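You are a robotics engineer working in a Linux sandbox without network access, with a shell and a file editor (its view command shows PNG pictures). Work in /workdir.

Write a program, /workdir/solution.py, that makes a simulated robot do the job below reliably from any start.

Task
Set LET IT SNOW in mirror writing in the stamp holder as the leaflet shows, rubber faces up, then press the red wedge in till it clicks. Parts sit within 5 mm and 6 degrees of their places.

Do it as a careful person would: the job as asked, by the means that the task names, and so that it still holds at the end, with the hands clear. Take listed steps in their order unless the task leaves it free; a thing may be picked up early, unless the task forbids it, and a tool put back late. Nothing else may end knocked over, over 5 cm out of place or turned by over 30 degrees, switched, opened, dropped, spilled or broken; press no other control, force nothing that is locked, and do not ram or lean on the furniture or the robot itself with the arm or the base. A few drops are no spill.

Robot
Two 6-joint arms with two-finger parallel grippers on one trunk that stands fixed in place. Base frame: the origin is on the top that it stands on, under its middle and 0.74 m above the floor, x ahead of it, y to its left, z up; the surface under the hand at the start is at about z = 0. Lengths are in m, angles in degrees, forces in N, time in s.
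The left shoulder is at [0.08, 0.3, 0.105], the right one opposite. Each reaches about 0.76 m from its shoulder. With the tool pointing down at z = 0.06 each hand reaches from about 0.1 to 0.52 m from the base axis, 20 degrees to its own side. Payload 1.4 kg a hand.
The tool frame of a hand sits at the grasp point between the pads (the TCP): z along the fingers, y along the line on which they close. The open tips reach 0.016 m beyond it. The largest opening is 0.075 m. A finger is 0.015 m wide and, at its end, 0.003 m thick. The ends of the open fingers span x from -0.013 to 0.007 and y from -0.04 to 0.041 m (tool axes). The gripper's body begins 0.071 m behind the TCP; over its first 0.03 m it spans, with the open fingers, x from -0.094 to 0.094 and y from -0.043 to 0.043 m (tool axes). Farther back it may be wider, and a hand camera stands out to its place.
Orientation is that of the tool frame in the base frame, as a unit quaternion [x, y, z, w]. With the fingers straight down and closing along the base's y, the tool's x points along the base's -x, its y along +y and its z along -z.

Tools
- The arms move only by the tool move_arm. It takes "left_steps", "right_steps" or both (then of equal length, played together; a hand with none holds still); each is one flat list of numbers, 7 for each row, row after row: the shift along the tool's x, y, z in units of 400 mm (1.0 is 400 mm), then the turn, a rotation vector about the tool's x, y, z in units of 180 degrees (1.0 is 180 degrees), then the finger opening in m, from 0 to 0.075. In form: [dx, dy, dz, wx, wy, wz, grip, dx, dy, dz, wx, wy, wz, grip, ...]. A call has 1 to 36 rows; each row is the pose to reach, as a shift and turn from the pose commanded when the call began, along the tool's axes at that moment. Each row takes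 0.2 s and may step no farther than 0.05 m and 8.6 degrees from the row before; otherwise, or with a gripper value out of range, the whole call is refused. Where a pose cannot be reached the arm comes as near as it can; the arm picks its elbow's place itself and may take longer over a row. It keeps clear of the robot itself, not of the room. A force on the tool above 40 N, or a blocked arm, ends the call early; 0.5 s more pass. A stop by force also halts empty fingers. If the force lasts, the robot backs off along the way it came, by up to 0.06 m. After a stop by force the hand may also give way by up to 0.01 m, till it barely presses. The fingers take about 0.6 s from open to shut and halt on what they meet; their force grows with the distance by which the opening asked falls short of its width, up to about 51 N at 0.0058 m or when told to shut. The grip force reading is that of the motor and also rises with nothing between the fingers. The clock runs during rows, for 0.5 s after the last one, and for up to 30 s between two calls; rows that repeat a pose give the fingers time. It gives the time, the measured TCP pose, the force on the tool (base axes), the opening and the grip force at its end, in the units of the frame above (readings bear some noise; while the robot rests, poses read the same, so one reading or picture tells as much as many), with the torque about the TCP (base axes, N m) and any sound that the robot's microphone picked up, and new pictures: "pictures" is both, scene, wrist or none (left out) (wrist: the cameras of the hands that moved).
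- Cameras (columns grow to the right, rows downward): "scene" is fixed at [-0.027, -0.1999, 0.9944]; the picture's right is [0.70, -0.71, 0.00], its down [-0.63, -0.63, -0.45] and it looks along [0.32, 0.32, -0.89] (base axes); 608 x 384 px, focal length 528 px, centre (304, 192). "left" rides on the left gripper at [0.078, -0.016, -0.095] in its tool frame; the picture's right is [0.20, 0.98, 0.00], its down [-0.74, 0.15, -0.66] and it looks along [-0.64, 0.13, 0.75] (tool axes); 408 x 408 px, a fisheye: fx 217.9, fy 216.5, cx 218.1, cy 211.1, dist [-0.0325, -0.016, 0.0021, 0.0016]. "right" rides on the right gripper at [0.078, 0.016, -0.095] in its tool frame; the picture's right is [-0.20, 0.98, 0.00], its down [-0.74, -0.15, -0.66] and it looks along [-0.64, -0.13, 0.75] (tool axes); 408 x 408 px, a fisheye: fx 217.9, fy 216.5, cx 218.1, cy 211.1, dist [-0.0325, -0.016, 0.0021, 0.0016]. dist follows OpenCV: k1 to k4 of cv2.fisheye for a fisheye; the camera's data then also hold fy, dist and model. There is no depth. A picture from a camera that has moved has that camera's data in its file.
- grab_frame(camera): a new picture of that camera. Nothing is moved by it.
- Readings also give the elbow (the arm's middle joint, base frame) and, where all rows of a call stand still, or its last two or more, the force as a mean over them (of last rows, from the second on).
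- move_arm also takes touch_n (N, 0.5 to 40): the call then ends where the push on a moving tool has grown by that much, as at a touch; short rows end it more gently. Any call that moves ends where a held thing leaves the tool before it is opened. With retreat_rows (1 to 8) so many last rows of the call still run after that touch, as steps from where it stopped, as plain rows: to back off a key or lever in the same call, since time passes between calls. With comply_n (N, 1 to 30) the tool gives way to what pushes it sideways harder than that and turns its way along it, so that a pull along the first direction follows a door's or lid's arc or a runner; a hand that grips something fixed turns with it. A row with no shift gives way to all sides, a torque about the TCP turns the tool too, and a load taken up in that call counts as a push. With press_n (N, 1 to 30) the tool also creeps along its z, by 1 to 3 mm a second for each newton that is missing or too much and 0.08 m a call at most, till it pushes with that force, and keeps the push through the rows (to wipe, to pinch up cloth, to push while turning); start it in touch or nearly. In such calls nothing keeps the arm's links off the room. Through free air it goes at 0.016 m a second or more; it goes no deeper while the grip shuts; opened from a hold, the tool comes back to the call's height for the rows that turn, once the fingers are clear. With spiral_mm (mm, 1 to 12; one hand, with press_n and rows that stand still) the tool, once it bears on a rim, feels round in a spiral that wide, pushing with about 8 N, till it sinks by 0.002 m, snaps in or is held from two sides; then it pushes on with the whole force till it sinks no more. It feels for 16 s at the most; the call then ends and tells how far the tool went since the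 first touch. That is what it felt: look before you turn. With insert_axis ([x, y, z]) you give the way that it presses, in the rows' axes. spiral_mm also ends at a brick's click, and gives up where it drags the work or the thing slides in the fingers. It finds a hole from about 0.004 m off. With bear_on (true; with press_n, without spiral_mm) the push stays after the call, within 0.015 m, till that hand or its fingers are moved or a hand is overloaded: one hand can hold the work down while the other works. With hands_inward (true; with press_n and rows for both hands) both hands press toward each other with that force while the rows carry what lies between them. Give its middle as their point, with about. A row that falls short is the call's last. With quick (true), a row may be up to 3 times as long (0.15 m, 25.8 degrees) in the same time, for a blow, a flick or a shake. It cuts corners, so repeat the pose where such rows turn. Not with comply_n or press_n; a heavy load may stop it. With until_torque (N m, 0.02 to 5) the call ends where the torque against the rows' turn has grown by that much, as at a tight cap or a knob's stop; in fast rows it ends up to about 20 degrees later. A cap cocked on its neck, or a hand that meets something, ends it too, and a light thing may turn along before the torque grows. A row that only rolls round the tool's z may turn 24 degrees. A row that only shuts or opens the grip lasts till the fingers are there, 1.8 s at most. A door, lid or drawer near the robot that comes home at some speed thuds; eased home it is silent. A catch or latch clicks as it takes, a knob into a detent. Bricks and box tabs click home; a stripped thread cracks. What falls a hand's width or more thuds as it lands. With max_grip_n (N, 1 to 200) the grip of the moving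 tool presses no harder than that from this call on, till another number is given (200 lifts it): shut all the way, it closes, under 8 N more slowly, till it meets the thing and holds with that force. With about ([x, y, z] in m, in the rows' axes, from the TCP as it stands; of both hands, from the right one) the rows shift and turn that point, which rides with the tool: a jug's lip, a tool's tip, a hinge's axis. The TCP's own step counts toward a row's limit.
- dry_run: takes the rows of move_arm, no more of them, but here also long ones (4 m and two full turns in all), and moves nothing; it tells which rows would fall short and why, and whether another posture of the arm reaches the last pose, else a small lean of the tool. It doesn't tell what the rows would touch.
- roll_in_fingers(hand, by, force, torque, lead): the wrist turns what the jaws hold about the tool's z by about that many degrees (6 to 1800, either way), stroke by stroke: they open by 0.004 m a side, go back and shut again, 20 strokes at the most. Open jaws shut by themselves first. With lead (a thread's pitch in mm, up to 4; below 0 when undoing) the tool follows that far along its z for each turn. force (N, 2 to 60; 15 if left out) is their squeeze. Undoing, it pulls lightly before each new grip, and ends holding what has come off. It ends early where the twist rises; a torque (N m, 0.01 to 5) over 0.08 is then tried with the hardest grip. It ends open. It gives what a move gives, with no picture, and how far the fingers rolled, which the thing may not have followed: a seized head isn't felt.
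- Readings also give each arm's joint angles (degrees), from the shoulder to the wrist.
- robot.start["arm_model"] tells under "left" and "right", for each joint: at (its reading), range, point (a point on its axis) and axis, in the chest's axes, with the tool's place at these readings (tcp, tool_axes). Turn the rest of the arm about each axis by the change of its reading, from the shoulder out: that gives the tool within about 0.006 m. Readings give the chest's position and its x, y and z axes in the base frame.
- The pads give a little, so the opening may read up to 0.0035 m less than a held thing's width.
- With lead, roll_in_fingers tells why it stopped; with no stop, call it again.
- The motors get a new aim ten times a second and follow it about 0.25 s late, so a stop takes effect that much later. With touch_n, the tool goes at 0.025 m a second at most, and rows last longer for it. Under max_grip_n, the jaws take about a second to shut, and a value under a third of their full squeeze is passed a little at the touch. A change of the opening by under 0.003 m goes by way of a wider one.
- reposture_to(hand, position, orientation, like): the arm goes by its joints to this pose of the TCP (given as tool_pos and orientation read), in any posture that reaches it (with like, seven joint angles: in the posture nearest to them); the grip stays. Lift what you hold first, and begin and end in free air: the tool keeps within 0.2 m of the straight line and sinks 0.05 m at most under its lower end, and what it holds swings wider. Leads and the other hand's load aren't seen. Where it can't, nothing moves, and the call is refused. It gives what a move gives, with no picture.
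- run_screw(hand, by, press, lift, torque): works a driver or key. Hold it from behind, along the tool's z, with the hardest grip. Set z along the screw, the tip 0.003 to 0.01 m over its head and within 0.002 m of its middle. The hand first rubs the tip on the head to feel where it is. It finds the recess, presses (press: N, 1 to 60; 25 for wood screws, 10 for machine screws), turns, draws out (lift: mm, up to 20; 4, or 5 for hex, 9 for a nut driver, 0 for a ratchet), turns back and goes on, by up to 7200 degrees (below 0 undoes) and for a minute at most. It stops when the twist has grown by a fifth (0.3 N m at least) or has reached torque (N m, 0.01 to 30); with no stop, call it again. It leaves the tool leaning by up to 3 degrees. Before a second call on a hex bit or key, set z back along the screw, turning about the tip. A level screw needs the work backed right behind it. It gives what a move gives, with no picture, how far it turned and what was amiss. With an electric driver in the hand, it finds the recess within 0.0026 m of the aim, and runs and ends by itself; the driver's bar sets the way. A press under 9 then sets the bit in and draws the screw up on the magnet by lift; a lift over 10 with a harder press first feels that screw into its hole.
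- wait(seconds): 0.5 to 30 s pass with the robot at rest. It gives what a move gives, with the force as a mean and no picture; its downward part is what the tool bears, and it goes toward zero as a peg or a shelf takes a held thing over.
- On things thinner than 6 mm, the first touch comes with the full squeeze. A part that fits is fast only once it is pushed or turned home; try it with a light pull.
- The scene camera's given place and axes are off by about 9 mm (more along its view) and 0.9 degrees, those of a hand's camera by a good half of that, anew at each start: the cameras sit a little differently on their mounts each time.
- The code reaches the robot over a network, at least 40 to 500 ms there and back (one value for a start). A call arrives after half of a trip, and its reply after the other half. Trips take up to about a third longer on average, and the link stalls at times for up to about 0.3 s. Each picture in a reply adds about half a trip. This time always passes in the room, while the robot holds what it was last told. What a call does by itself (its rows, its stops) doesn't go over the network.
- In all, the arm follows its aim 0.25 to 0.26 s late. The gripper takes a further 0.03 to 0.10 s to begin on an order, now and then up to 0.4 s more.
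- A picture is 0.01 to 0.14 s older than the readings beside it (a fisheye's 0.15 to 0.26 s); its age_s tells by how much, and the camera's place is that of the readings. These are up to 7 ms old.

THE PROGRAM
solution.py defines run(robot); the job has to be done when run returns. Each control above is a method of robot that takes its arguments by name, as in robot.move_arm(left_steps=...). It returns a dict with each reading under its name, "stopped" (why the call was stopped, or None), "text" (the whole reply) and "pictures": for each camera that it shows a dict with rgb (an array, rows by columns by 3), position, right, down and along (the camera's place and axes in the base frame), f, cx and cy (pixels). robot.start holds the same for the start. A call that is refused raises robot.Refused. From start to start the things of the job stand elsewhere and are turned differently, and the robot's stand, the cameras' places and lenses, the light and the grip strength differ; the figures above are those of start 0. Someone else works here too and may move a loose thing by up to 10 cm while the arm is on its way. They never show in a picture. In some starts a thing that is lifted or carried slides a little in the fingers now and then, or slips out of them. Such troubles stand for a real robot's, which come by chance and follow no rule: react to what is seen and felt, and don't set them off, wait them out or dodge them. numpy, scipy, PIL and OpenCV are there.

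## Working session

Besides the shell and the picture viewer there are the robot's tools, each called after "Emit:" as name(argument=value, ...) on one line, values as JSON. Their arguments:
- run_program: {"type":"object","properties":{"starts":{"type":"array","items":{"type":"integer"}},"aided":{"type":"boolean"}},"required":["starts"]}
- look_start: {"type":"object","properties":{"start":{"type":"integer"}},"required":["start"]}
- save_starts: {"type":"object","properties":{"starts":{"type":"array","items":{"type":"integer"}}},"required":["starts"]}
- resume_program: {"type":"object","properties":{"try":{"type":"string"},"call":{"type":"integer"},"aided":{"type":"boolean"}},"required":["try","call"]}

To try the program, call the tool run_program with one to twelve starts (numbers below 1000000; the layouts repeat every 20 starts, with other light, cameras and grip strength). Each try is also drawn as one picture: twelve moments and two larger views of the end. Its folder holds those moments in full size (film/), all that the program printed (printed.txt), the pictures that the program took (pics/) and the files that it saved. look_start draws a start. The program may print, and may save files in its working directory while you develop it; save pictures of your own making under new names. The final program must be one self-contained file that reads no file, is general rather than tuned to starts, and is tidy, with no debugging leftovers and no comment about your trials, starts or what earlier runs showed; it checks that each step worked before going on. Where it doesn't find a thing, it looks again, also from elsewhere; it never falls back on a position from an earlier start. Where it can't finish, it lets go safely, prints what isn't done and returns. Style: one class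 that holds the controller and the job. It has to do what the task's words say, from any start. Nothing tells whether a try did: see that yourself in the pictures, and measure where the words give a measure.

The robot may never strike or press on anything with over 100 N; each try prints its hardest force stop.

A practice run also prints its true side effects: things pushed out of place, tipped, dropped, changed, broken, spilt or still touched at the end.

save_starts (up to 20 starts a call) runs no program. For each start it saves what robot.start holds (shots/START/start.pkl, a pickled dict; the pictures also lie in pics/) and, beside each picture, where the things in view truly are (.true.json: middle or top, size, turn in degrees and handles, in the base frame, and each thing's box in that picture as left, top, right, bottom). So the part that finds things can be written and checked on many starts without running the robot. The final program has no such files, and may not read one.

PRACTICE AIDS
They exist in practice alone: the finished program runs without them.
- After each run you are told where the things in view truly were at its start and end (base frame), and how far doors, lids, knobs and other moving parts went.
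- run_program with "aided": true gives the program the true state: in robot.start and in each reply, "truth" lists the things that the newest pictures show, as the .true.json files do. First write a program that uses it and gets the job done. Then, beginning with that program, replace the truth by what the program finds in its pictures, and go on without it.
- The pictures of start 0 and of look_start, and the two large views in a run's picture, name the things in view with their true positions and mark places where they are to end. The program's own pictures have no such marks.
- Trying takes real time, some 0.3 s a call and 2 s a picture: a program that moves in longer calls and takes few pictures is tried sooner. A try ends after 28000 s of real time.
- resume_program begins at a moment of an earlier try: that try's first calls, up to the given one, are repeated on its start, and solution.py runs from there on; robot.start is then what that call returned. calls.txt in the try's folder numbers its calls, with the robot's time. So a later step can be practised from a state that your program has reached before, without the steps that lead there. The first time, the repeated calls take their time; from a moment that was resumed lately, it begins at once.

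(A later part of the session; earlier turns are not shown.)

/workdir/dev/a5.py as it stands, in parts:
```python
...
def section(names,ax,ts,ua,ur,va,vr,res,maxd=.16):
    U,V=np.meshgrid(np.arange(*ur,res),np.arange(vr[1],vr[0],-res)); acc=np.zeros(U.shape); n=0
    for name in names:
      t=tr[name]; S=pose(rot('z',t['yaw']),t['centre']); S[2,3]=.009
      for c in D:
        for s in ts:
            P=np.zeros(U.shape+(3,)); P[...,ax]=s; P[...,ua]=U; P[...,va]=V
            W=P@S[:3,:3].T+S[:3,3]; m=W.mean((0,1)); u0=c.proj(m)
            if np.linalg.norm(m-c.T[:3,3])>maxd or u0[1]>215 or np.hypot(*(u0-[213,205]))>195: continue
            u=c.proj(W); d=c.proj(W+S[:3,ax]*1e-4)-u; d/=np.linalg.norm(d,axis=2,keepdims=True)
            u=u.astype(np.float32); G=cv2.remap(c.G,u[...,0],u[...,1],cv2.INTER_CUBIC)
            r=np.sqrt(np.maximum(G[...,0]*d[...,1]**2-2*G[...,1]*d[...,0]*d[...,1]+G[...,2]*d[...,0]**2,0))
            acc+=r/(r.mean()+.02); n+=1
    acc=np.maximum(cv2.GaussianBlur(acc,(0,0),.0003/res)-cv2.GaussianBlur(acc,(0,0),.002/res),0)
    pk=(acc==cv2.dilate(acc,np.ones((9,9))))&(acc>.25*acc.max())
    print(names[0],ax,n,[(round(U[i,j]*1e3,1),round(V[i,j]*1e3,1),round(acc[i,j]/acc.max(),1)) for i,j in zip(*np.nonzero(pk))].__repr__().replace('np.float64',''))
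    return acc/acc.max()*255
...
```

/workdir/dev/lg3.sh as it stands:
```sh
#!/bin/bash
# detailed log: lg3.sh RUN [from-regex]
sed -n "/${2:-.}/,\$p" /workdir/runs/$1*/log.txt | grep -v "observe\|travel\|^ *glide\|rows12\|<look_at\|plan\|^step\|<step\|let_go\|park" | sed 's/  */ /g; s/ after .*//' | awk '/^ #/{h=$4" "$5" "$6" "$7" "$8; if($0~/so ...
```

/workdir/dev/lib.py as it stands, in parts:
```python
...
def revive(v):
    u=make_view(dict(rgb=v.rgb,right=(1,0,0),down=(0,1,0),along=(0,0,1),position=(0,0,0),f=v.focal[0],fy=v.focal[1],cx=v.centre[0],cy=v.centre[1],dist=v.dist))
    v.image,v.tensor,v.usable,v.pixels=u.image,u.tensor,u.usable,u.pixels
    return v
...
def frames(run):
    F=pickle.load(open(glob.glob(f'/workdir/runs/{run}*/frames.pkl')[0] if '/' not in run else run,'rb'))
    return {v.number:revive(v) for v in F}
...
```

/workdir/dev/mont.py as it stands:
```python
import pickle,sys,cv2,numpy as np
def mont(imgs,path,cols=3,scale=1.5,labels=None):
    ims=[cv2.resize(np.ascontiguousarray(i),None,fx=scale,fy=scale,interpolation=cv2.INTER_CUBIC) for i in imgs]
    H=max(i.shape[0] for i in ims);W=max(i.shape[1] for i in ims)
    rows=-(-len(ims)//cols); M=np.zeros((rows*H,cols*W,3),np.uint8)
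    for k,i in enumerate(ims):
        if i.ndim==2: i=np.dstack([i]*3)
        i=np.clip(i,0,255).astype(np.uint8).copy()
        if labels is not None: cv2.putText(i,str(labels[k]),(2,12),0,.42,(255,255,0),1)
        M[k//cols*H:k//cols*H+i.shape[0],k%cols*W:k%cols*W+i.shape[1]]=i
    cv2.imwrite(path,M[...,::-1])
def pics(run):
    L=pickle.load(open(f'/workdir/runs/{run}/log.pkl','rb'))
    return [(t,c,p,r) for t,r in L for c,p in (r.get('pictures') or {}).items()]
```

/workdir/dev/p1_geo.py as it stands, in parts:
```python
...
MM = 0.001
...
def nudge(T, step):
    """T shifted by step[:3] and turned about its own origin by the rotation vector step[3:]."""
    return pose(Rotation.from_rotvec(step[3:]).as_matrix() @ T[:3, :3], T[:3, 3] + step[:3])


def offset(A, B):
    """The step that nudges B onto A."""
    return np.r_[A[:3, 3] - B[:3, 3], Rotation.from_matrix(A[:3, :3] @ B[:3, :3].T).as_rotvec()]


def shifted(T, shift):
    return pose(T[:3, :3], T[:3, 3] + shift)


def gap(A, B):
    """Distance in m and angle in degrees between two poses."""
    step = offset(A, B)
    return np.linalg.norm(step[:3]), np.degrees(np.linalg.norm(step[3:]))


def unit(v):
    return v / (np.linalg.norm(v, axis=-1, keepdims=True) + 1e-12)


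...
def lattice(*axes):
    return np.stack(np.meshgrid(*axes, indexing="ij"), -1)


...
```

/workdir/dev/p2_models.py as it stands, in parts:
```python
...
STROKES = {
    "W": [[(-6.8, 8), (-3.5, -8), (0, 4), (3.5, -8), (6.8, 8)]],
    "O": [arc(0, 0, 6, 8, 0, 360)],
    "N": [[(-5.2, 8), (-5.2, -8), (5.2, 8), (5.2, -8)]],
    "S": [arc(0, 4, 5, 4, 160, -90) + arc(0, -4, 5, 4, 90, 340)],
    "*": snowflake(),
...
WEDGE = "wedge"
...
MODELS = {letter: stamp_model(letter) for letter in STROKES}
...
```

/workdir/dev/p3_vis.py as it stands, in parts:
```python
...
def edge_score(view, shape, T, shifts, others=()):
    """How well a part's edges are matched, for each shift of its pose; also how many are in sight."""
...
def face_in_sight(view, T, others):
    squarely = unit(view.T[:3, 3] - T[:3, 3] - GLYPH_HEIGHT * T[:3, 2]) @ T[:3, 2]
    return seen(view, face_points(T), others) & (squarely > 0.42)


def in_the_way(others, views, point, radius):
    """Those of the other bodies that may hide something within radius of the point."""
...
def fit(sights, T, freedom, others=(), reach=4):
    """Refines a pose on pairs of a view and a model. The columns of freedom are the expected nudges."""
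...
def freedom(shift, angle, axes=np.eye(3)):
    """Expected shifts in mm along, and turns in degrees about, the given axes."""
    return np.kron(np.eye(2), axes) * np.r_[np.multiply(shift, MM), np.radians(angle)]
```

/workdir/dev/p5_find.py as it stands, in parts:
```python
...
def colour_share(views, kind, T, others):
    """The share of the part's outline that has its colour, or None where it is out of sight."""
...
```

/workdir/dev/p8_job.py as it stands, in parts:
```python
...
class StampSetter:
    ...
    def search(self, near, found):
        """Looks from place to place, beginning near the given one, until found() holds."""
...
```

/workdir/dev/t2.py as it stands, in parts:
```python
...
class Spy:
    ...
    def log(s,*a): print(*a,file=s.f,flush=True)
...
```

```bash
cd /workdir/dev; cat p6_arm.py p7_plan.py; grep -n "^def " p5_find.py p3_vis.py p1_geo.py | cut -c1-110
```

```text
# ---------------------------------------------------------------- arms

JOINTS = [0, 1, 3, 4, 5, 6]
STRETCHED = np.array([[0, 0, 90, 0, 90, 0.0]])
DOWN = np.diag([-1.0, 1.0, -1.0])
# What is calibrated: the arm's stand and the camera's mount (m, rad), and for each joint
# its zero, gain, sag and backlash (degrees). DRIFT is how far each may wander between pictures.
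DOUBT = np.r_[[0.015, 0.015, 0.005], [0.02] * 3, [0.007] * 3, [0.012] * 3, [2.0] * 6, [0.7] * 6, [3.0] * 6, [0.06] * 6]
DRIFT = np.r_[[0.0002] * 3, [0.0] * 9, [0.04] * 6, [0.0] * 18]
BACKLASH = np.array([0.13, 0.05, 0.03, 0.1, 0.13, 0.16])
FRICTION = np.array([0.2, 0.0, 0.0, 0.0, 0.52, 0.55])


def tool_reading(reply, side):
    return pose(Rotation.from_quat(reply[side + "_orientation"]).as_matrix(), reply[side + "_tool_pos"])


def make_arm(side, start, base):
    """One arm. Its readings are taken about its foot, and base is the pose of the robot."""
    data = start["arm_model"][side]
    at, limits, points, axes = [np.array(data[key], float)[JOINTS] for key in ("at", "range", "point", "axis")]
    foot = (points[0] + start["chest position"]) * (1, 1, 0)
    origin = np.array(start["chest position"]) - foot
    tool = pose(Rotation.from_matrix(np.array(data["tool_axes"]).T).as_matrix(), data["tcp"] + origin)
    mount = inverse(tool_reading(start, side)) @ make_view(start["pictures"][side]).T
    arm = Record(side=side, at=at, limits=limits, points=points + origin, axes=unit(axes), tool=tool, foot=foot,
                 stand=shifted(base, base[:3, :3] @ foot), mount=mount, hand=inverse(mount),
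                 errors=np.r_[np.zeros(30), -BACKLASH], covariance=np.diag(DOUBT ** 2), play=np.zeros(6),
                 aim=shifted(tool_reading(start, side), -foot), trim=np.zeros(3), opening=0.075, held=None, lost=0)
    (arm.rest,), (points,), (axes,) = chain(arm, STRETCHED)
    arm.bends = np.vstack([points[1:4, ::2], (points[4, 0], points[5, 2])]) @ (1, 1j)
    arm.wrist = apply(inverse(arm.rest), np.array([points[4, 0], 0, points[5, 2]]))
    arm.signs = np.sign([axes[0, 2], 1, 1, 1, axes[4, 2], axes[5, 0]])
    arm.q = solve(arm, arm.aim[None])[0]
    return arm


def chain(arm, q):
    """Tool poses, and points and axes of the joints, for rows of joint angles."""
    T, points, axes = np.eye(4), [], []
    for point, axis, angles in zip(arm.points, arm.axes, (q - arm.at).T):
        link = np.tile(np.eye(4), (len(q), 1, 1))
        link[:, :3, :3] = Rotation.from_rotvec(np.outer(angles, axis), degrees=True).as_matrix()
        link[:, :3, 3] = point - link[:, :3, :3] @ point
        T = T @ link
        points.append(T[:, :3, :3] @ point + T[:, :3, 3])
        axes.append(T[:, :3, :3] @ axis)
    return T @ arm.tool, np.stack(points, 1), np.stack(axes, 1)


def solve(arm, tools):
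    """Joint angles for tool poses; the elbow comes out straight where they are too far away."""
    wrist = tools[:, :3, :3] @ arm.wrist + tools[:, :3, 3]
    swing = np.arctan2(wrist[:, 1], wrist[:, 0])
    M = Rotation.from_rotvec(-np.outer(swing, UP)).as_matrix() @ tools[:, :3, :3] @ arm.rest[:3, :3].T
    pitch = np.arctan2(M[:, 0, 0], M[:, 2, 0]) % (2 * np.pi) - np.pi / 2
    yaw, roll = np.arcsin(M[:, 1, 0].clip(-1, 1)), np.arctan2(-M[:, 1, 2], M[:, 1, 1])
    upper, fore, link = np.diff(arm.bends)
    span = np.hypot(wrist[:, 0], wrist[:, 1]) + 1j * wrist[:, 2] - link * np.exp(-1j * pitch) - arm.bends[0]
    cosine = (abs(span) ** 2 - abs(upper) ** 2 - abs(fore) ** 2) / (2 * abs(upper * fore))
    elbow = np.arccos(cosine.clip(-1, 1)) + np.angle(fore / upper)
    shoulder = np.angle((upper + fore * np.exp(-1j * elbow)) / span)
    return STRETCHED + arm.signs * np.degrees(np.c_[swing, shoulder, elbow, pitch - shoulder - elbow, yaw, roll])


def joint_errors(arm, q, play, errors):
    tools, points, axes = chain(arm, q)
    weight = tools[:, :3, 3] - 0.11 * tools[:, :3, 2] - 0.03 * tools[:, :3, 0]
    load = (np.cross(UP, weight[:, None] - points) * axes).sum(2)
    zero, gain, sag, backlash = errors[12:].reshape(4, 6)
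    return zero + gain * (q - arm.at) / 90 + sag * load + backlash * play


def camera_poses(arm, q, play, errors):
    """Where the hand's camera truly is at these joint readings."""
    tools = chain(arm, q + joint_errors(arm, q, play, errors))[0]
    return nudge(arm.stand, errors[:6]) @ tools @ nudge(arm.mount, errors[6:12])


def tool_pose(arm):
    """The tool as the robot reads it."""
    return chain(arm, arm.q[None])[0][0]


def hand_pose(arm):
    return camera_poses(arm, arm.q[None], arm.play, arm.errors)[0] @ arm.hand


def joints_for(arm, hands, play=0.0):
    """The joint readings that truly bring the hand to these poses."""
    stand, hand = nudge(arm.stand, arm.errors[:6]), nudge(arm.mount, arm.errors[6:12]) @ arm.hand
    q = solve(arm, inverse(stand) @ hands @ inverse(hand))
    return q - joint_errors(arm, q - arm.errors[12:18], play, arm.errors)


def leeway(arm, hands):
    """Degrees that the joints have to spare at these hand poses."""
    q = joints_for(arm, hands)
    return np.minimum(q - arm.limits[:, 0] - (0, 0, 25, 0, 15, 0), arm.limits[:, 1] - q - (0, 0, 10, 0, 15, 0)).min(1)


def within_reach(arm, hand):
    """The pose, leaning outward as little as the arm needs, or None."""
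    sideways = unit(np.cross(hand[:3, 3] - arm.stand[:3, 3], UP))
    leaning = np.tile(hand, (25, 1, 1))
    leaning[:, :3, :3] = Rotation.from_rotvec(np.outer(np.arange(25) * 1.5, sideways), degrees=True).as_matrix() @ hand[:3, :3]
    reached = leeway(arm, leaning) > 1
    return leaning[reached.argmax()] if reached.any() else None


def take_reading(arm, tool):
    q = solve(arm, shifted(tool, -arm.foot)[None])[0]
    arm.play, arm.q = np.clip(arm.play + (q - arm.q) / BACKLASH / 1.5, -1, 1), q


def camera_estimate(arm):
    """The camera's expected pose, how that hangs on the errors, and its covariance."""
    steps = np.diag(DOUBT * 1e-3)
    expected, *varied = [camera_poses(arm, arm.q[None], arm.play, arm.errors + s)[0] for s in [0, *steps]]
    rows = np.array([offset(T, expected) for T in varied]).T / steps.diagonal()
    return expected, rows, rows @ arm.covariance @ rows.T + np.diag(np.r_[[0.0003] * 3, [0.002] * 3] ** 2)


def calibrate(arm, view):
    """Sets the view's true pose from the grid or else from the arm, and learns from the difference."""
    arm.covariance = arm.covariance + np.diag(DRIFT ** 2)
    view.T, rows, spread = camera_estimate(arm)
    found = locate_on_grid(view, np.sqrt(spread[0, 0] + spread[1, 1]) + 2 * MM)
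    miss = offset(view.T if found is None else found, view.T)
    view.located = found is not None and (miss @ np.linalg.solve(spread, miss) < 250 or arm.lost >= 2)
    if view.located:
        if arm.lost >= 2:
            arm.covariance = arm.covariance + np.diag(DOUBT ** 2) / 10
            _, rows, spread = camera_estimate(arm)
        gain = arm.covariance @ rows.T @ np.linalg.inv(spread)
        arm.errors, arm.covariance = arm.errors + gain @ miss, arm.covariance - gain @ spread @ gain.T
        view.T, arm.lost = found, 0
    elif found is not None:
        arm.lost += 1


def find_fingers(arm, views):
    """Sets the hand's pose in its camera's frame from the fingers in the pictures."""
    sights = [(Record(**{**vars(view), "T": arm.mount, "fingers": []}), hand_model(view.width)) for view in views]
    shifts = lattice(*[np.arange(-18, 18.1, 1.5) * MM] * 3).reshape(-1, 3)
    score = sum(edge_score(view, shape, pose(), shifts)[0] for view, shape in sights[:4])
    found = fit(sights, pose(None, shifts[score.argmax()]), freedom((5, 5, 5), (0.3, 0.3, 0.3)), reach=3)
    if found.edges > 0.25:
        arm.hand = inverse(arm.mount) @ found.T


def hand_outline(opening):
    """Points on the fingers, and on the body and camera of the hand."""
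    inner = along([(6.6, 0, -11), (6, 0, 16), (-7, 0, 16), (-26, 0, -11)], 3)
    outer = along([(6.6, 7.4, -11), (6, 2.6, 16), (-7, 2.6, 16), (-26, 5, -11)], 3)
    root = np.vstack([along(line, 8) for line in ([(6.6, 7.4, -11), (7, 20, -42), (-66, 20, -45), (-26, 5, -11)],
                                                  [(7, 0, -11), (7, 0, -42), (-66, 0, -43), (-26, 0, -11)])])
    finger = np.vstack([inner, outer, root]) + (0, opening / MM / 2, 0)
    body = lattice(np.linspace(-96, 8, 7), np.linspace(-45, 45, 7), (-53, -110, -170, -230)).reshape(-1, 3)
    camera = lattice((70, 85, 100), (-30, -10, 10, 30), (-91, -120)).reshape(-1, 3)
    return np.vstack([finger, finger * (1, -1, 1)]) * MM, np.vstack([body, camera]) * MM


def between(A, B, stride):
    """Evenly spaced poses that lead from A to B, each within a row's reach of the one before."""
    distance, angle = gap(B, A)
    n = int(max(distance / stride, angle / 8)) + 1
    return [nudge(A, offset(B, A) * (i + 1) / n) for i in range(n)]


def tremor(arm, tool):
    """Poses of a fine sideways tremor that dies away, after which the joints do not stick short of their aim."""
    swing = np.r_[np.linspace(3.0, 1.0, 10), 0] * (-1) ** np.arange(11)
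    return list(chain(arm, solve(arm, tool[None]) + np.outer(swing, FRICTION))[0])

# ---------------------------------------------------------------- planning

ORDER = [*LINE, WEDGE]
SPARES = ["A", "H"]
STOCK = [*LINE, *SPARES]
INNER_END = 120.0 * MM
TIP = np.array([-0.5, 0, 16]) * MM
HALF_TURN = pose(turn("z", 180))
PITCHES = np.arange(-180, 180, 10)
LYING = [turn("x", 90), turn("x", -90), turn("y", 90), turn("y", -90), turn("x", 180)]


def slot_pose(n):
    """The n-th place of the line in the holder's frame."""
    x, _, z = half_size(ORDER[n])
    return pose(None, (INNER_END - x if ORDER[n] == WEDGE else -INNER_END + (2 * n + 1) * x, 0, z))


def twins(part):
    """The poses in which the part looks just the same."""
    return [part.T, part.T @ HALF_TURN] if part.kind == WEDGE or part.kind in [*SAME_UPSIDE_DOWN] else [part.T]


def grasps_for(kind, retreat):
    """Ways to hold a part, as hand poses in its frame, drawn back by the retreat. Those that keep
    the fingers above the rails and off the stamp before it are fit for the holder."""
    size, grasps = half_size(kind), []
    blade = along([(6.6, 0, -11), (6, 0, 16), (-7, 0, 16), (-26, 0, -11)], 1) * MM - TIP
    for frame, pitch in itertools.product([*turn("z", [[0], [90], [180], [270]]), *LYING[:2]], PITCHES):
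        R = frame @ DOWN @ turn("y", pitch)
        axis = np.abs(R[:, 1]).argmax()
        across, upright, tip = axis == 1, abs(pitch) <= 30 and axis < 2, 3 * MM * UP
        if upright:
            outline = blade @ R.T
            tip = 5 * MM * R[:, 2] * (1, 1, 0) - (outline[:, 2].min() - 1.5 * MM) * UP
            overhang = -size[0] + 1.5 * MM - (outline + tip)[(outline + tip)[:, 2] < 13.5 * MM, 0].min()
            tip[0] += max(overhang, 0) * across
        elif abs(pitch) > 100 or axis == 2:
            tip = np.zeros(3)
        grasps.append(Record(T=pose(R, tip - R @ (TIP + retreat * UP)), width=2 * size[axis], for_holder=across and upright,
                             cost=(0.15, 0, 0.5)[axis] + 25 * abs(tip[0] - 5 * MM * R[0, 2]) * upright))
    return grasps


def near_trunk(arm, hands):
    """Whether the wrist or the fingers come so near the robot itself that it may refuse to go there."""
    local = inverse(arm.stand) @ hands
    return (local[..., 0, :3] @ arm.wrist + local[..., 0, 3] < 0.02) | (local[..., 0, 3] < 0.06)


def handling_costs(arms, grasps, places):
    """The cost of each arm and grasp at each place; infinite where the hand cannot get there."""
    hands = places @ np.array([g.T for g in grasps])[:, None]
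    tilt = np.degrees(np.arccos(-hands[..., 2, 2].clip(-1, 1)))
    possible = (tilt < 58) & (np.abs(hands[..., 2, 1]) < 0.75) & (hands[..., 2, 0] < 0.68)
    costs = np.full((len(arms), *tilt.shape), np.inf)
    for arm, cost in zip(arms, costs):
        room = np.minimum(leeway(arm, hands[possible]) - 3, leeway(arm, pose(None, 0.028 * UP) @ hands[possible]))
        cost[possible] = np.where(room > 0, (tilt[possible] / 70) ** 2 + 0.25 * np.exp(-np.abs(room) / 4), np.inf)
        cost += near_trunk(arm, hands)
    return (costs + np.array([g.cost for g in grasps])[:, None]).reshape(-1, len(places))


def cheapest_moves(take, give, final, may_lean):
    """The cheapest moves from place 0 to one with a finite final cost: the total, and for each move
    the place and grasp of taking and the place and grasp of giving. Where it may lean, a part can
    be set down one step of pitch off, from which it rocks upright."""
    rows = np.arange(len(take))
    steps = rows - rows % len(PITCHES) + (rows + np.array([[0], [1], [-1]])) % len(PITCHES)
    to_go, stages = final, []
    for _ in range(5):
        level, leaning = give + to_go, give + np.where(may_lean, to_go + 0.6, np.inf)
        arrivals = np.array([level.argmin(1), *leaning.argmin(1)[steps[1:]]])
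        endings = np.array([level.min(1), *leaning.min(1)[steps[1:]]])
        total = take + 1 + endings.min(0)[:, None]
        stages.append((total.argmin(0), steps[endings.argmin(0), rows], arrivals[endings.argmin(0), rows]))
        to_go = np.minimum(final, total.min(0))
    moves, place = [], 0
    for taking, giving, arrival in reversed(stages):
        row = taking[place]
        moves.append((place, row, arrival[row], giving[row]))
        place = arrival[row]
        if np.isfinite(final[place]):
            break
    return total[:, 0].min(), moves

p5_find.py:11:def centred(rows):
p5_find.py:19:def half_size(kind):
p5_find.py:23:def in_channel(T, holder):
p5_find.py:27:def beside_holder(points, holder):
p5_find.py:32:def resting(kind, T, holder):
p5_find.py:43:def leans(part, holder):
p5_find.py:48:def merit(found):
p5_find.py:52:def fit_flat(views, kind, T, others, holder):
p5_find.py:57:def fit_free(views, kind, T, others, shift, angle):
p5_find.py:62:def allow_lean(views, flat, T, others, holder):
p5_find.py:74:def proofread(view, found, others):
p5_find.py:85:def colour_share(views, kind, T, others):
p5_find.py:97:def overhead(view, z, others, reach=0.2):
p5_find.py:107:def summits(values, spacing, least):
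p5_find.py:117:def find_letters(view, others, holder):
p5_find.py:150:def is_stamp(found):
p5_find.py:154:def without_rim(view):
p5_find.py:164:def odd_spots(views, others, red):
p5_find.py:186:def best_views(views, point, others, count):
p5_find.py:191:def find_block(views, kind, spot, others, holder):
p5_find.py:210:def stray_rays(view, kind, others, holder):
p5_find.py:222:def find_stray(views, kind, others, holder):
p5_find.py:239:def covered(view, half, T, shifts):
p5_find.py:246:def find_leaning(views, kind, spot, others, holder):
p5_find.py:279:def pad_cue(views, T, others):
p5_find.py:293:def toe_cue(views, T, others):
p5_find.py:299:def orient(views, block, others, holder):
p5_find.py:321:def find_load(view, kind, expected, hand):
p5_find.py:343:def find_leaflet(views):
p5_find.py:355:def end_in_place(views, T, others):
p5_find.py:362:def find_holder(views, spot, others):
p5_find.py:392:def levelled(T):
p3_vis.py:4:def make_view(picture):
p3_vis.py:22:def distortion(view, angle):
p3_vis.py:26:def project(view, points):
p3_vis.py:34:def rays(view, pixels):
p3_vis.py:44:def on_plane(T, directions, z):
p3_vis.py:50:def sample(image, pixels, method=cv2.INTER_LINEAR):
p3_vis.py:57:def inside(mask, pixels):
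p3_vis.py:61:def is_blue(rgb):
p3_vis.py:66:def is_red(rgb):
p3_vis.py:71:def is_wood(rgb, warmth=1.17):
p3_vis.py:76:def edge_strength(view, pixels, normals, method=cv2.INTER_LINEAR):
p3_vis.py:81:def edge_pixels(view, points, tangents):
p3_vis.py:86:def seen(view, points, others):
p3_vis.py:91:def facing(view, shape, T):
p3_vis.py:96:def edge_score(view, shape, T, shifts, others=()):
p3_vis.py:105:def motion_rows(view, T, points, directions):
p3_vis.py:112:def edge_terms(view, shape, T, keep, reach):
p3_vis.py:128:def face_points(T):
p3_vis.py:132:def face_pattern(view, glyph, T):
p3_vis.py:140:def face_terms(view, shape, T, keep):
p3_vis.py:156:def face_in_sight(view, T, others):
p3_vis.py:161:def in_the_way(others, views, point, radius):
p3_vis.py:174:def fit(sights, T, freedom, others=(), reach=4):
p3_vis.py:202:def freedom(shift, angle, axes=np.eye(3)):
p1_geo.py:20:def pose(rotation=None, position=(0, 0, 0)):
p1_geo.py:28:def inverse(T):
p1_geo.py:32:def apply(T, points):
p1_geo.py:36:def turn(axis, degrees):
p1_geo.py:40:def nudge(T, step):
p1_geo.py:45:def offset(A, B):
p1_geo.py:50:def shifted(T, shift):
p1_geo.py:54:def gap(A, B):
p1_geo.py:60:def unit(v):
p1_geo.py:64:def heading(v):
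p1_geo.py:68:def lattice(*axes):
p1_geo.py:72:def along(corners, spacing):
p1_geo.py:78:def mirrored(points):
p1_geo.py:83:def solid(corners):
p1_geo.py:92:def box(x, y, z):
p1_geo.py:96:def model(solids, lines, spacing, glyph=None):
p1_geo.py:107:def rim(x, y, z):
p1_geo.py:111:def hidden(points, eye, bodies, slack):
p1_geo.py:130:def clearance(points, bodies):
p1_geo.py:141:def relief(points, bodies):
```

```bash
cd /workdir/dev; sed -n '/^def find_load/,/^def [a-z_]*(.*$/p' p5_find.py | head -60; ./lg3.sh 035_start215 "insert.* 10" | head -90
```

```text
def find_load(view, kind, expected, hand):
    """Where a held part is, or None. It counts as having slid only where that suits the picture clearly better."""
    readable = kind in STROKES and face_in_sight(view, expected, []).mean() > 0.9
    shape, axes = MODELS[kind if readable or kind == WEDGE else None], hand[:3, :3]
    shifts = lattice(np.arange(-9, 9.1, 1.5), [0], np.arange(-9, 12.1, 1.5)).reshape(-1, 3) * MM @ axes.T
    trials = [fit([(view, shape)], expected, freedom((0.5, 0.2, 1), (0.2, 0.2, 0.2), axes))]
    for pitch in range(-24, 25, 8):
        T = nudge(expected, np.r_[0, 0, 0, np.radians(pitch) * axes[:, 1]])
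        scores = edge_score(view, shape, T, shifts)[0] - 200 * np.linalg.norm(shifts, axis=1)
        for _ in range(3):
            shift = shifts[scores.argmax()]
            scores[np.linalg.norm(shifts - shift, axis=1) < 3.5 * MM] = -np.inf
            trials.append(fit([(view, shape)], shifted(T, shift), freedom((1, 0.2, 2), (0.2, 2, 0.2), axes)))
    scores = np.array([t.edges * t.count / 48 + t.match + (colour_share([view], kind, t.T, []) or 0) / 2 for t in trials])
    best = np.argmax(scores - [np.dot(gap(t.T, expected), (15, 0.006)) + 0.2 * (t is not trials[0]) for t in trials])
    if scores[best] < (1.2 if readable else 0.6):
        return None
    sight, step = unit(expected[:3, 3] - view.T[:3, 3]), offset(trials[best].T, expected)
    moved = np.linalg.norm(np.cross(step[:3], sight)) / (2 * MM), abs(step[:3] @ sight) / (7 * MM), gap(trials[best].T, expected)[1] / 10
    return shifted(trials[best].T, 2 * MM * sight) if max(moved) > 1 else expected


def find_leaflet(views):
 insert right 10
 view55 call#257 located1 surprise 0.5 0.9 0.8 -0.1 -0.2 -0.1
 known HAwWONS*TI*TE | HELD sure1 moved[0.0 0.0 -0.0 0.0 -0.0 -0.0] L e[ 1.2 -0.4 -0.2] 0.2 tilt1
 TRUE holder [ -0. -60. 21.] 0.0 T[50. 0. 15.]0/0 E[70. 0. 15.]1/0
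   g -1.9 2.2 -2.6 -0.3 rows13 F[-0. -0. -1.] w23.0
   g -1.0 1.6 -3.4 -0.6 rows4 F[2. 4. 2.] w23.0
   g -3.3 2.1 1.9 0.4 rows4 F[2. 4. 2.] w23.0
   g 0.1 -0.3 7.0 -0.0 rows4 F[ 1. -0. 11.]
   g -3.9 2.9 0.9 0.6 rows4 F[ 1. -0. 11.]
   g -0.6 0.4 6.4 0.2 rows4 F[ 1. -0. 12.]
   g -2.4 1.5 -2.8 0.3 rows4 F[ 1. -0. 12.]
   g -1.4 0.8 6.0 0.5 rows4 F[ 0. -1. 14.]
   g -2.5 1.9 -2.2 0.5 rows4 F[ 0. -1. 14.]
   g -0.7 0.5 5.7 0.6 rows4 F[-1. -2. 16.] w23.0
   g -2.6 2.2 -3.9 0.6 rows4 F[-1. -2. 16.] w23.0
   g -1.8 1.2 5.3 1.1 rows4 F[ 1. -3. 16.]
 view56 call#270 located1 surprise 1.0 2.4 2.5 -0.2 0.4 -0.2
 known HAwWONS*TI*TE | HELD sure1 moved[0.0 -0.0 -0.0 -0.0 -0.0 0.0] L e[ 1.4 0. -0.6] -0.6 tilt2
 TRUE holder [ -0. -60. 21.] 0.0 T[50. 0. 15.]0/0 E[75. 0. 15.]0/0
   g -2.3 2.8 -2.8 1.3 rows3 F[ 0. -2. 16.]
   g -1.4 2.3 6.8 1.6 rows4 F[ 1. -2. 18.]
 view57 call#273 located1 surprise -0.0 0.7 1.0 -0.0 0.1 -0.1
 known HAwWONS*TI*TE | HELD sure1 moved[0.0 0.0 -0.0 -0.0 0.0 0.0] L e[ 0.8 -0.4 -0.6] -0.4 tilt2
 TRUE holder [ -0. -60. 21.] 0.0 T[50. 0. 15.]0/0 E[74. 0. 15.]0/0
   g -2.7 3.2 -2.0 1.3 rows3 F[ 1. -2. 18.]
   g -1.7 2.9 7.0 1.6 rows4 F[ 0. -3. 20.]
 view58 call#276 located1 surprise 0.2 0.2 0.6 -0.1 0.1 -0.1
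 known HAwWONS*TI*TE | HELD sure1 moved[0.0 -0.0 -0.0 -0.0 0.0 0.0] L e[ 1.7 -0.4 -0.7] -0.4 tilt3
 TRUE holder [ -0. -60. 21.] 0.0 T[50. 0. 15.]0/0 E[74. 0. 15.]0/0
   g -2.7 2.9 -2.1 1.1 rows3 F[ 1. -4. 19.]
   g -1.8 2.2 7.5 1.7 rows4 F[ 0. -3. 20.]
 view59 call#279 located1 surprise 0.2 0.8 0.2 0.1 -0.1 -0.0
 known HAwWONS*TI*TE | HELD sure1 moved[0.0 0.0 -0.0 0.0 -0.0 0.0] L e[ 1.6 0.5 -0.7] -0.4 tilt2
 TRUE holder [ -0. -60. 21.] 0.0 T[50. 0. 15.]0/0 E[74. 0. 15.]0/0
   g -2.5 3.9 -1.9 1.1 rows3 F[ 0. -3. 19.]
   g -1.8 3.0 7.6 1.6 rows4 F[ 1. -3. 19.]
 view60 call#282 located1 surprise -0.1 -0.0 0.1 -0.0 0.1 -0.0
 known HAwWONS*TI*TE | HELD sure1 moved[-0.0 0.0 -0.0 0.0 -0.0 0.0] L e[ 1.6 0.5 -0.7] -0.4 tilt3
 TRUE holder [ -0. -60. 21.] 0.0 T[50. 0. 15.]0/0 E[74. 0. 15.]0/0
   g -2.7 3.5 -1.9 1.1 rows3 F[ 1. -3. 18.]
   g -1.9 2.7 7.6 1.5 rows4 F[ 0. -3. 20.]
 view61 call#285 located1 surprise 0.2 0.2 0.1 0.1 -0.1 -0.1
 known HAwWONS*TI*TE | HELD sure1 moved[0.0 0.0 -0.0 0.0 0.0 0.0] L e[ 1.4 0.5 -0.7] -0.3 tilt2
 TRUE holder [ -0. -60. 21.] 0.0 T[50. 0. 15.]0/0 E[74. 0. 15.]0/0
   g -2.4 3.6 -1.9 1.1 rows3 F[ 0. -2. 20.]
   g -1.6 3.0 7.5 1.5 rows4 F[-0. -3. 20.] w23.0
 <insert False 3.8s 
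 set_aside right
 view62 call#289 located1 surprise 1.6 -2.1 -4.1 -0.5 -1.0 0.0
 known HAwWONS*TI*TE | HELD sure1 moved[0.0 0.0 -0.0 -0.0 -0.0 -0.0] L e[ 0.9 -0.2 -0.1] -0.3 tilt3
 TRUE holder [ -0. -60. 21.] 0.0 T[50. 0. 15.]0/0 E[73. 0. 15.]0/0
 put_down right [ 180. -100. 24.] 0.006
 view63 call#292 located1 surprise 1.0 -0.9 -3.7 0.0 -0.0 -1.0
 known HAwWONS*TI*TE | HELD sure1 moved[0.0 -0.0 -0.0 0.0 0.0 -0.0] L e[ 1.9 -1.1 0. ] -0.4 tilt1
 TRUE holder [ -0. -60. 21.] 0.0 T[50. 0. 15.]0/0 E[73. 0. 15.]0/0
   g -2.7 2.4 -0.2 -0.0 rows14 F[-1. -1. 0.] w23.0
   g -1.9 1.8 1.6 -0.3 rows3 F[ 0. -0. 0.]
   g -1.3 1.4 1.4 -0.3 rows2 F[ 0. -0. 1.]
 view64 call#298 located1 surprise 2.6 -1.5 -0.2 -0.5 -0.6 0.1
 known HAwWONS*TI*TEL | L e[-0.1 -0.2 0. ] 1.8 tilt0
 TRUE holder [ -0. -60. 21.] 0.0 T[50. 0. 15.]0/0 E[73. 0. 15.]0/0
 <put_down True 0.8s 
 <set_aside None 1.5s 
 pick L@[176.9 -98.2 24. ]/-27/up1.00 move(left c1.14 w24 slot10 to[ 90. -60.])
 view65 call#301 located1 surprise 0.4 0.1 -0.3 -0.0 -0.1 -0.4
 known HAwWONS*TI*TEL | 
 TRUE holder [ -0. -60. 21.] 0.0 T[50. 0. 15.]0/0 E[73. 0. 15.]0/0
   g 1.5 4.3 -1.7 0.3 rows3 F[-0. 0. 1.] w36.0
   g 0.5 3.8 1.0 0.3 rows4 F[ 0. -0. 2.]
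   g 2.2 1.8 -3.6 -0.0 rows4 F[ 0. -0. 2.]
   g -0.1 0.1 -0.1 0.1 rows4 F[0. 1. 2.] w36.0
   g -0.5 -0.1 0.4 0.2 rows5 F[-0. -0. -0.] w36.0
 <pick True 0.4s 
 insert left 10
 view66 call#311 located1 surprise -0.5 0.6 -0.1 0.1 -0.1 0.3
 known HAwWONS*TI*TE | HELD sure1 moved[0.0 0.0 -0.0 -0.0 0.0 -0.0] L e[ 1. -0.3 -0.9] 0.9 tilt1
 TRUE holder [ -0. -60. 21.] 0.0 T[50. 0. 15.]0/0 E[73. 0. 15.]0/0
   g 0.4 2.5 -1.4 0.2 rows3 F[-1. -0. -1.] w23.0
   g -0.2 1.6 -0.1 0.2 rows4 F[ 0. 0. -0.]
   g 0.8 1.9 -2.2 -0.0 rows4 F[ 0. 0. -0.]
   g -0.4 0.3 0.2 0.2 rows4 F[ 0. -1. 2.]
 view67 call#316 located1 surprise -0.0 -0.2 -0.5 -0.0 0.1 0.0
 known HAwWONS*TI*TE | HELD sure1 moved[0.0 0.0 -0.0 -0.0 -0.0 -0.0] L e[ 0. 0.2 -0.8] 0.2 tilt0
 TRUE holder [ -0. -60. 21.] 0.0 E[72. 0. 15.]1/0 L[93. 0. 35.]1/0
   g 0.9 1.6 -1.7 0.0 rows3 F[-0. 0. 0.] w23.0
   g -0.3 0.3 0.6 0.3 rows4 F[0. 1. 0.] w23.0
 view68 call#319 located1 surprise 0.3 0.2 -0.0 0.1 -0.1 -0.0
 known HAwWONS*TI*TE | HELD sure1 moved[-0.0 0.0 0.0 -0.0 0.0 0.0] L e[ 0.2 -0.4 -0.9] 0.3 tilt0
 TRUE holder [ -0. -60. 21.] 0.0 E[72. 0. 15.]1/0 L[95. 1. 36.]1/0
   g -0.4 0.3 0.4 0.4 rows6 F[-1. 2. 1.] w23.0
```

```bash
cd /workdir/dev; cat lib.py; sed -n 84,205p p3_vis.py; ls ../runs | tail -14
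```

```text
import os; os.environ["OMP_NUM_THREADS"]=os.environ["OPENBLAS_NUM_THREADS"]="1"
import pickle,sys,time,glob
for _f in sorted(glob.glob('/workdir/dev/p[0-9]_*.py')): exec(compile(open(_f).read(),_f,'exec'))
from mont import mont,pics
np.set_printoptions(precision=2, suppress=True, linewidth=170)
def mmdeg(A,B): return offset(A,B)*np.r_[[1e3]*3,[57.3]*3]
def overlay(view,items,centre,half=.03,size=300,others=()):
    z=centre-view.T[:3,3]; d=np.linalg.norm(z); z/=d
    x=unit(view.T[:3,0]-z*(z@view.T[:3,0])); y=np.cross(z,x)
    g=(np.arange(size)+.5)/size*2*half-half; U,V=np.meshgrid(g,g)
    im=sample(view.rgb,project(view,centre+U[...,None]*x+V[...,None]*y),cv2.INTER_CUBIC)
    im=np.clip((im/255.)**.7*270,0,255).astype(np.uint8)
    for shape,T in items:
        P=apply(T,shape.points); k=facing(view,shape,T)&seen(view,P,others)
        for p in P[k]:
            w=p-view.T[:3,3]; w=w/(w@z)*d
            cv2.circle(im,(int((w@x+half)/2/half*size),int((w@y+half)/2/half*size)),1,(0,255,0),-1)
    return im
def kind_of(name):
    return {'stamp holder':'holder','locking wedge':WEDGE,'snowflake stamp':'*'}.get(name) or (name[7].upper() if name.startswith('letter') else None)
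def tpose(t): return pose(turn('z',t['yaw']),t['centre'])
def revive(v):
    u=make_view(dict(rgb=v.rgb,right=(1,0,0),down=(0,1,0),along=(0,0,1),position=(0,0,0),f=v.focal[0],fy=v.focal[1],cx=v.centre[0],cy=v.centre[1],dist=v.dist))
    v.image,v.tensor,v.usable,v.pixels=u.image,u.tensor,u.usable,u.pixels
    return v
def load_views():
    V,truth=pickle.load(open('/workdir/dev/V.pkl','rb'))
    return [revive(v) for v in V],truth
def load_survey(run):
    V,truth,arms=pickle.load(open(f'/workdir/runs/{run}/survey.pkl','rb'))
    b=[t for t in truth if 'board' in t['name']][0]; B=tpose(b); B[2,3]=0
    return [revive(v) for v in V],[(kind_of(t['name']),inverse(B)@tpose(t),t.get('tilt')) for t in truth if kind_of(t['name'])],arms
def frames(run):
    F=pickle.load(open(glob.glob(f'/workdir/runs/{run}*/frames.pkl')[0] if '/' not in run else run,'rb'))
    return {v.number:revive(v) for v in F}
def annotate(v,scale=2,gamma=.75):
    im=cv2.resize((np.clip((v.rgb/255.)**gamma*265,0,255)).astype(np.uint8),None,fx=scale,fy=scale,interpolation=cv2.INTER_CUBIC)
    for k,T in getattr(v,'parts',[]):
        sh=MODELS[k]; P=apply(T,sh.points); keep=facing(v,sh,T)&seen(Record(**{**vars(v),'fingers':v.fingers[:4]}),P,[])
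        for p in project(v,P[keep]): cv2.circle(im,tuple(((p+.5)*scale-.5).round().astype(int)),1 if scale>2 else 0,(0,255,0),-1)
    return im


def seen(view, points, others):
    """Which points the picture shows, with the fingers and the other bodies in the way."""
    return inside(view.usable, project(view, points)) & ~hidden(points, view.T[:3, 3], [*view.fingers, *others], 0.4 * MM)


def facing(view, shape, T):
    """Which edge points of a part are not hidden by the part itself."""
    return ~hidden(apply(T, shape.points), view.T[:3, 3], [(s, T) for s in shape.solids], -0.15 * MM)


def edge_score(view, shape, T, shifts, others=()):
    """How well a part's edges are matched, for each shift of its pose; also how many are in sight."""
    points = apply(T, shape.points)
    keep = facing(view, shape, T) & seen(view, points, others)
    _, normals = edge_pixels(view, points[keep], shape.tangents[keep] @ T[:3, :3].T)
    strength = edge_strength(view, project(view, points[keep] + shifts[:, None]), normals)
    return np.tanh(strength / 0.08).sum(1), keep.sum()


def motion_rows(view, T, points, directions):
    """How far the points move along the given picture directions for a small nudge of T."""
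    pixels = project(view, points)
    pull = np.stack([((project(view, points + 1e-5 * e) - pixels) * directions).sum(1) for e in np.eye(3)], 1) / 1e-5
    return np.c_[pull, np.cross(points - T[:3, 3], pull)]


def edge_terms(view, shape, T, keep, reach):
    """Rows, misses in pixels and weights of the edges found within reach of the model's."""
    points = apply(T, shape.points[keep])
    pixels, normals = edge_pixels(view, points, shape.tangents[keep] @ T[:3, :3].T)
    steps = np.arange(-reach - 1.0, reach + 1.1, 0.5)
    profile = edge_strength(view, pixels[:, None] + steps[:, None] * normals[:, None], normals[:, None], cv2.INTER_CUBIC)
    middle = profile[:, 1:-1]
    peaks = (middle >= profile[:, :-2]) & (middle > profile[:, 2:])
    merit = peaks * np.sqrt(middle) * np.exp(-0.5 * (steps[1:-1] / (0.7 * reach)) ** 2)
    k, i = merit.argmax(1) + 1, np.arange(len(points))
    a, b, c = profile[i, k - 1], profile[i, k], profile[i, k + 1]
    miss = steps[k] + 0.25 * np.clip((c - a) / np.maximum(2 * b - a - c, 1e-9), -1, 1)
    weight = peaks.any(1) * np.clip((b - 0.015) / 0.06, 0, 1) / (1 + (miss / (0.5 * reach)) ** 2) ** 2
    return motion_rows(view, T, points, normals), miss, weight


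def face_points(T):
    return apply(T, np.c_[FACE * MM, np.full(len(FACE), GLYPH_HEIGHT)])


def face_pattern(view, glyph, T):
    """The look of a letter's face from this camera, 0 for ink and 1 for the pad."""
    eye = apply(inverse(T), view.T[:3, 3]) - GLYPH_HEIGHT * UP
    slant = 0.6 * eye[:2] / max(eye[2], 0.3 * np.linalg.norm(eye))
    distance = np.minimum(*[sample(glyph, (FACE + s * slant) * 10 + 160) for s in (1, -1)])
    return np.tanh(distance / (0.4 + 1.0 * np.linalg.norm(eye) / view.focal[0] / MM)) / 2 + 0.5


def face_terms(view, shape, T, keep):
    """Rows and misses that align the letter with the picture, and their correlation, which is low on a plain face."""
    points = face_points(T)[keep]
    pixels = project(view, points)
    around = pixels[:, None] + np.array([(0, 0), (0.5, 0), (-0.5, 0), (0, 0.5), (0, -0.5)])
    grey = np.sqrt(sample(view.image, around, cv2.INTER_CUBIC)[..., :2].sum(2).clip(0))
    pattern = face_pattern(view, shape.glyph, T)[keep]
    shade = np.linalg.qr(np.c_[np.ones(len(points)), FACE[keep]])[0]
    pattern, value = [v - shade @ (shade.T @ v) for v in (pattern, grey[:, 0])]
    gain = np.linalg.norm(pattern) / (np.linalg.norm(value) + 1e-6)
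    rows = gain * motion_rows(view, T, points, grey[:, [1, 3]] - grey[:, [2, 4]])
    rows -= shade @ (shade.T @ rows)
    rows -= np.outer(unit(value), unit(value) @ rows)
    return rows, pattern - gain * value, unit(pattern) @ unit(value) * min(value.std() / (0.05 * grey.mean() + 1e-6), 1)


def face_in_sight(view, T, others):
    squarely = unit(view.T[:3, 3] - T[:3, 3] - GLYPH_HEIGHT * T[:3, 2]) @ T[:3, 2]
    return seen(view, face_points(T), others) & (squarely > 0.42)


def in_the_way(others, views, point, radius):
    """Those of the other bodies that may hide something within radius of the point."""
    if not others:
        return []
    middles = np.array([apply(T, body.middle) for body, T in others]) - point
    near = np.zeros(len(others), bool)
    for view in views:
        way = view.T[:3, 3] - point
        aside = middles - np.outer((middles @ way / (way @ way)).clip(0, 1), way)
        near |= np.linalg.norm(aside, axis=1) < radius + np.array([body.radius for body, _ in others])
    return list(itertools.compress(others, near))


def fit(sights, T, freedom, others=(), reach=4):
    """Refines a pose on pairs of a view and a model. The columns of freedom are the expected nudges."""
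    amount, result = np.zeros(freedom.shape[1]), Record(T=T, edges=0.0, match=0.0, count=0)
    others = in_the_way(others, [view for view, _ in sights], T[:3, 3], np.abs(sights[0][1].points).max() * 1.7)
    for step, reach in enumerate(np.r_[np.geomspace(reach, 1.5, 4), 1.5, 1.5]):
        if step % 3 == 0:
            masks = [(facing(view, shape, T) & seen(view, apply(T, shape.points), others),
                      face_in_sight(view, T, others) & (shape.glyph is not None)) for view, shape in sights]
        terms, support, matches = [], [], []
        for (view, shape), (edges, face) in zip(sights, masks):
            if edges.sum() > 3:
                terms.append(edge_terms(view, shape, T, edges, reach))
                support.append(terms[-1][2])
            if face.mean() > 0.6:
                rows, miss, match = face_terms(view, shape, T, face)
                terms.append((rows, miss, 3 * max(match, 0) ** 2 / (1 + (miss / 0.4) ** 2)))
                matches.append(match)
        if not support:
            return result
        rows, miss, weight = [np.concatenate(t) for t in zip(*terms)]
        rows = rows @ freedom
        change = np.linalg.solve(rows.T @ (rows * weight[:, None]) + np.eye(len(amount)), rows.T @ (weight * miss) - amount)
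        amount += change
        T = nudge(T, freedom @ change)
    support = np.concatenate(support)
    return Record(T=T, edges=support.mean(), match=max(matches, default=0.0), count=len(support))


def freedom(shift, angle, axes=np.eye(3)):
    """Expected shifts in mm along, and turns in degrees about, the given axes."""
    return np.kron(np.eye(2), axes) * np.r_[np.multiply(shift, MM), np.radians(angle)]

032_start9
033_start106
033_start107
033_start108
033_start110
033_start112
033_start116
034_start2
035_start201
035_start211
035_start213
035_start215
035_start218
035_start219
```

```bash
cd /workdir/dev; cat > i1.py <<'E'
import re,glob,numpy as np
for f in sorted(glob.glob('/workdir/runs/03[235]_start*/log.txt')):
    rows=[];last=None;prevfine=False
    for l in open(f):
        m=re.search(r'#\d+ t\S+ \w rows(\d+) F\[(.*?)\]',l)
        if m: last=(int(m.group(1)),[float(x) for x in m.group(2).split()])
        if '<glide' in l:
            miss=[float(x) for x in l.split('miss')[1].split()]
            if prevfine and last[0]<12: rows.append((last[1][2],miss[2]))
            prevfine=last[0]>=12
    r=np.array(rows)
    hi=r[r[:,1]>2]
    print(f.split('/')[-2],len(r),'Fz pct',np.percentile(r[:,0],[1,50,90,99]).round(0),'high>2mm:',len(hi),'F',sorted(hi[:,0])[-6:], 'F>8:',[(a,b) for a,b in r if a>8][:5])
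E
python3 i1.py | sed 's/np.float64//g' | cut -c1-230
```

```text
032_start0 34 Fz pct [0. 1. 1. 2.] high>2mm: 1 F [(1.0)] F>8: []
032_start12 232 Fz pct [-1.  1.  2.  2.] high>2mm: 20 F [(1.0), (1.0), (2.0), (2.0), (2.0), (2.0)] F>8: []
032_start14 51 Fz pct [-0.  1.  1.  2.] high>2mm: 8 F [(1.0), (1.0), (1.0), (1.0), (1.0), (2.0)] F>8: []
032_start3 44 Fz pct [0. 1. 2. 2.] high>2mm: 2 F [(0.0), (1.0)] F>8: []
032_start4 54 Fz pct [0. 1. 1. 2.] high>2mm: 6 F [(0.0), (0.0), (0.0), (1.0), (2.0), (2.0)] F>8: []
032_start9 60 Fz pct [-0.  0.  1.  1.] high>2mm: 1 F [(1.0)] F>8: []
033_start106 109 Fz pct [0. 1. 1. 2.] high>2mm: 41 F [(2.0), (2.0), (2.0), (2.0), (2.0), (2.0)] F>8: []
033_start107 65 Fz pct [-0.  1.  1.  2.] high>2mm: 7 F [(1.0), (1.0), (1.0), (1.0), (1.0), (2.0)] F>8: []
033_start108 82 Fz pct [-1.  0.  1.  2.] high>2mm: 18 F [(1.0), (1.0), (1.0), (1.0), (1.0), (1.0)] F>8: []
033_start110 33 Fz pct [0. 1. 1. 2.] high>2mm: 2 F [(1.0), (1.0)] F>8: []
033_start112 46 Fz pct [0. 1. 2. 2.] high>2mm: 5 F [(0.0), (-0.0), (1.0), (1.0), (2.0)] F>8: []
033_start116 46 Fz pct [0. 1. 1. 2.] high>2mm: 1 F [(1.0)] F>8: []
035_start201 49 Fz pct [-1.  0.  1.  2.] high>2mm: 1 F [(-1.0)] F>8: []
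035_start211 81 Fz pct [ 0.  1.  2. 15.] high>2mm: 5 F [(0.0), (0.0), (14.0), (15.0), (16.0)] F>8: [((16.0), (5.0)), ((15.0), (3.3)), ((14.0), (2.4))]
035_start213 33 Fz pct [0. 1. 1. 2.] high>2mm: 2 F [(1.0), (1.0)] F>8: []
035_start215 58 Fz pct [-1.  1. 17. 20.] high>2mm: 12 F [(18.0), (19.0), (20.0), (20.0), (20.0), (20.0)] F>8: [((11.0), (7.0)), ((12.0), (6.4)), ((14.0), (6.0)), ((16.0), (5.7)), ((16.0), (5.3))]
035_start218 39 Fz pct [0. 1. 1. 2.] high>2mm: 2 F [(0.0), (1.0)] F>8: []
035_start219 56 Fz pct [-0.  1.  1.  2.] high>2mm: 2 F [(1.0), (2.0)] F>8: []
```

```bash
cd /workdir/dev; cat > i2.py <<'E'
from lib import *
def find_load2(view, kind, expected, hand, others):
    readable = kind in STROKES and face_in_sight(view, expected, []).mean() > 0.9
    shape, axes = MODELS[kind if readable or kind == WEDGE else None], hand[:3, :3]
    others = in_the_way(others, [view], expected[:3, 3], 0.03)
    shifts = lattice(np.arange(-9, 9.1, 1.5), [0], np.arange(-9, 12.1, 1.5)).reshape(-1, 3) * MM @ axes.T
    trials = [fit([(view, shape)], expected, freedom((0.5, 0.2, 1), (0.2, 0.2, 0.2), axes), others)]
    for pitch in range(-24, 25, 8):
        T = nudge(expected, np.r_[0, 0, 0, np.radians(pitch) * axes[:, 1]])
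        scores = edge_score(view, shape, T, shifts, others)[0] - 200 * np.linalg.norm(shifts, axis=1)
        for _ in range(3):
            shift = shifts[scores.argmax()]
            scores[np.linalg.norm(shifts - shift, axis=1) < 3.5 * MM] = -np.inf
            trials.append(fit([(view, shape)], shifted(T, shift), freedom((1, 0.2, 2), (0.2, 2, 0.2), axes), others))
    scores = np.array([t.edges * t.count / 48 + t.match + (colour_share([view], kind, t.T, others) or 0) / 2 for t in trials])
    best = np.argmax(scores - [np.dot(gap(t.T, expected), (15, 0.006)) + 0.2 * (t is not trials[0]) for t in trials])
    if scores[best] < (1.2 if readable else 0.6):
        return None,scores[best]
    sight, step = unit(expected[:3, 3] - view.T[:3, 3]), offset(trials[best].T, expected)
    moved = np.linalg.norm(np.cross(step[:3], sight)) / (2 * MM), abs(step[:3] @ sight) / (7 * MM), gap(trials[best].T, expected)[1] / 10
    return (shifted(trials[best].T, 2 * MM * sight) if max(moved) > 1 else expected),scores[best]
part=int(sys.argv[1]); n=0; low=[]
for run in sorted(glob.glob('/workdir/runs/03[235]_start*'))[part::2]:
    if not os.path.exists(run+'/frames.pkl'): continue
    for v in pickle.load(open(run+'/frames.pkl','rb')):
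        if v.prior is None or not hasattr(v,'parts'): continue
        kind=v.parts[-1][0]; hand=v.T@v.hand; E=hand@v.prior
        near=E[2,3]<0.068
        moved_then=gap(v.parts[-1][1],E)[0]>1e-4
        if not (near and kind==WEDGE or moved_then): continue
        revive(v); v.fingers=v.fingers[:4]; n+=1
        others=[(s,T) for k,T in v.parts[:-1] for s in MODELS[k].solids]
        a,sa=find_load2(v,kind,E,hand,[]); b,sb=find_load2(v,kind,E,hand,others)
        c=[t for t in v.truth if gap(t[1],E)[0]<0.02 and t[0]==kind]
        def d(T):
            if T is None: return 'None'
            if not c: return 'notruth'
            return f"{'same' if T is E else 'MOVED'} e{((T[:3,3]-c[0][1][:3,3])*1e3).round(0)} tilt{np.degrees(np.arccos(min(T[2,2],1))):.0f}"
        if kind==WEDGE and near: low.append((sa,sb))
        if a is not E or b is not E: print(run[-9:],v.number,kind,f'z{E[2,3]*1e3:.0f}','true tilt',c and c[0][2],'| prior',d(E)[5:],'|',d(a),f'{sa:.2f}','|',d(b),f'{sb:.2f}')
print(n,np.sort(np.array(low),0)[:4].T)
E
(python3 i2.py 0 > i2a.txt &  python3 i2.py 1 > i2b.txt; wait); cat i2a.txt i2b.txt | sed 's/  */ /g' | cut -c1-200
```

```text
32_start4 23 S z55 true tilt 1 | prior e[-2. 1. 1.] tilt0 | MOVED e[-2. 1. -2.] tilt9 1.05 | MOVED e[-2. 1. -2.] tilt9 1.05
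11 [[0.82 0.84 0.99 1.01]
 [0.82 0.84 0.85 0.99]]
_start107 21 O z77 true tilt 91 | prior e[-1. 3. 0.] tilt90 | MOVED e[-0. 1. -1.] tilt87 1.90 | MOVED e[-0. 1. -1.] tilt87 1.90
_start211 18 N z80 true tilt 2 | prior e[-3. 0. -1.] tilt1 | MOVED e[-2. 1. -2.] tilt2 1.76 | MOVED e[-2. 1. -2.] tilt2 1.76
_start211 130 wedge z53 true tilt 1 | prior e[-1. -0. 0.] tilt1 | MOVED e[-2. 0. -0.] tilt15 1.13 | same e[-1. -0. 0.] tilt1 0.76
12 [[0.92 0.94 0.94 1. ]
 [0.76 0.89 0.92 0.94]]
```

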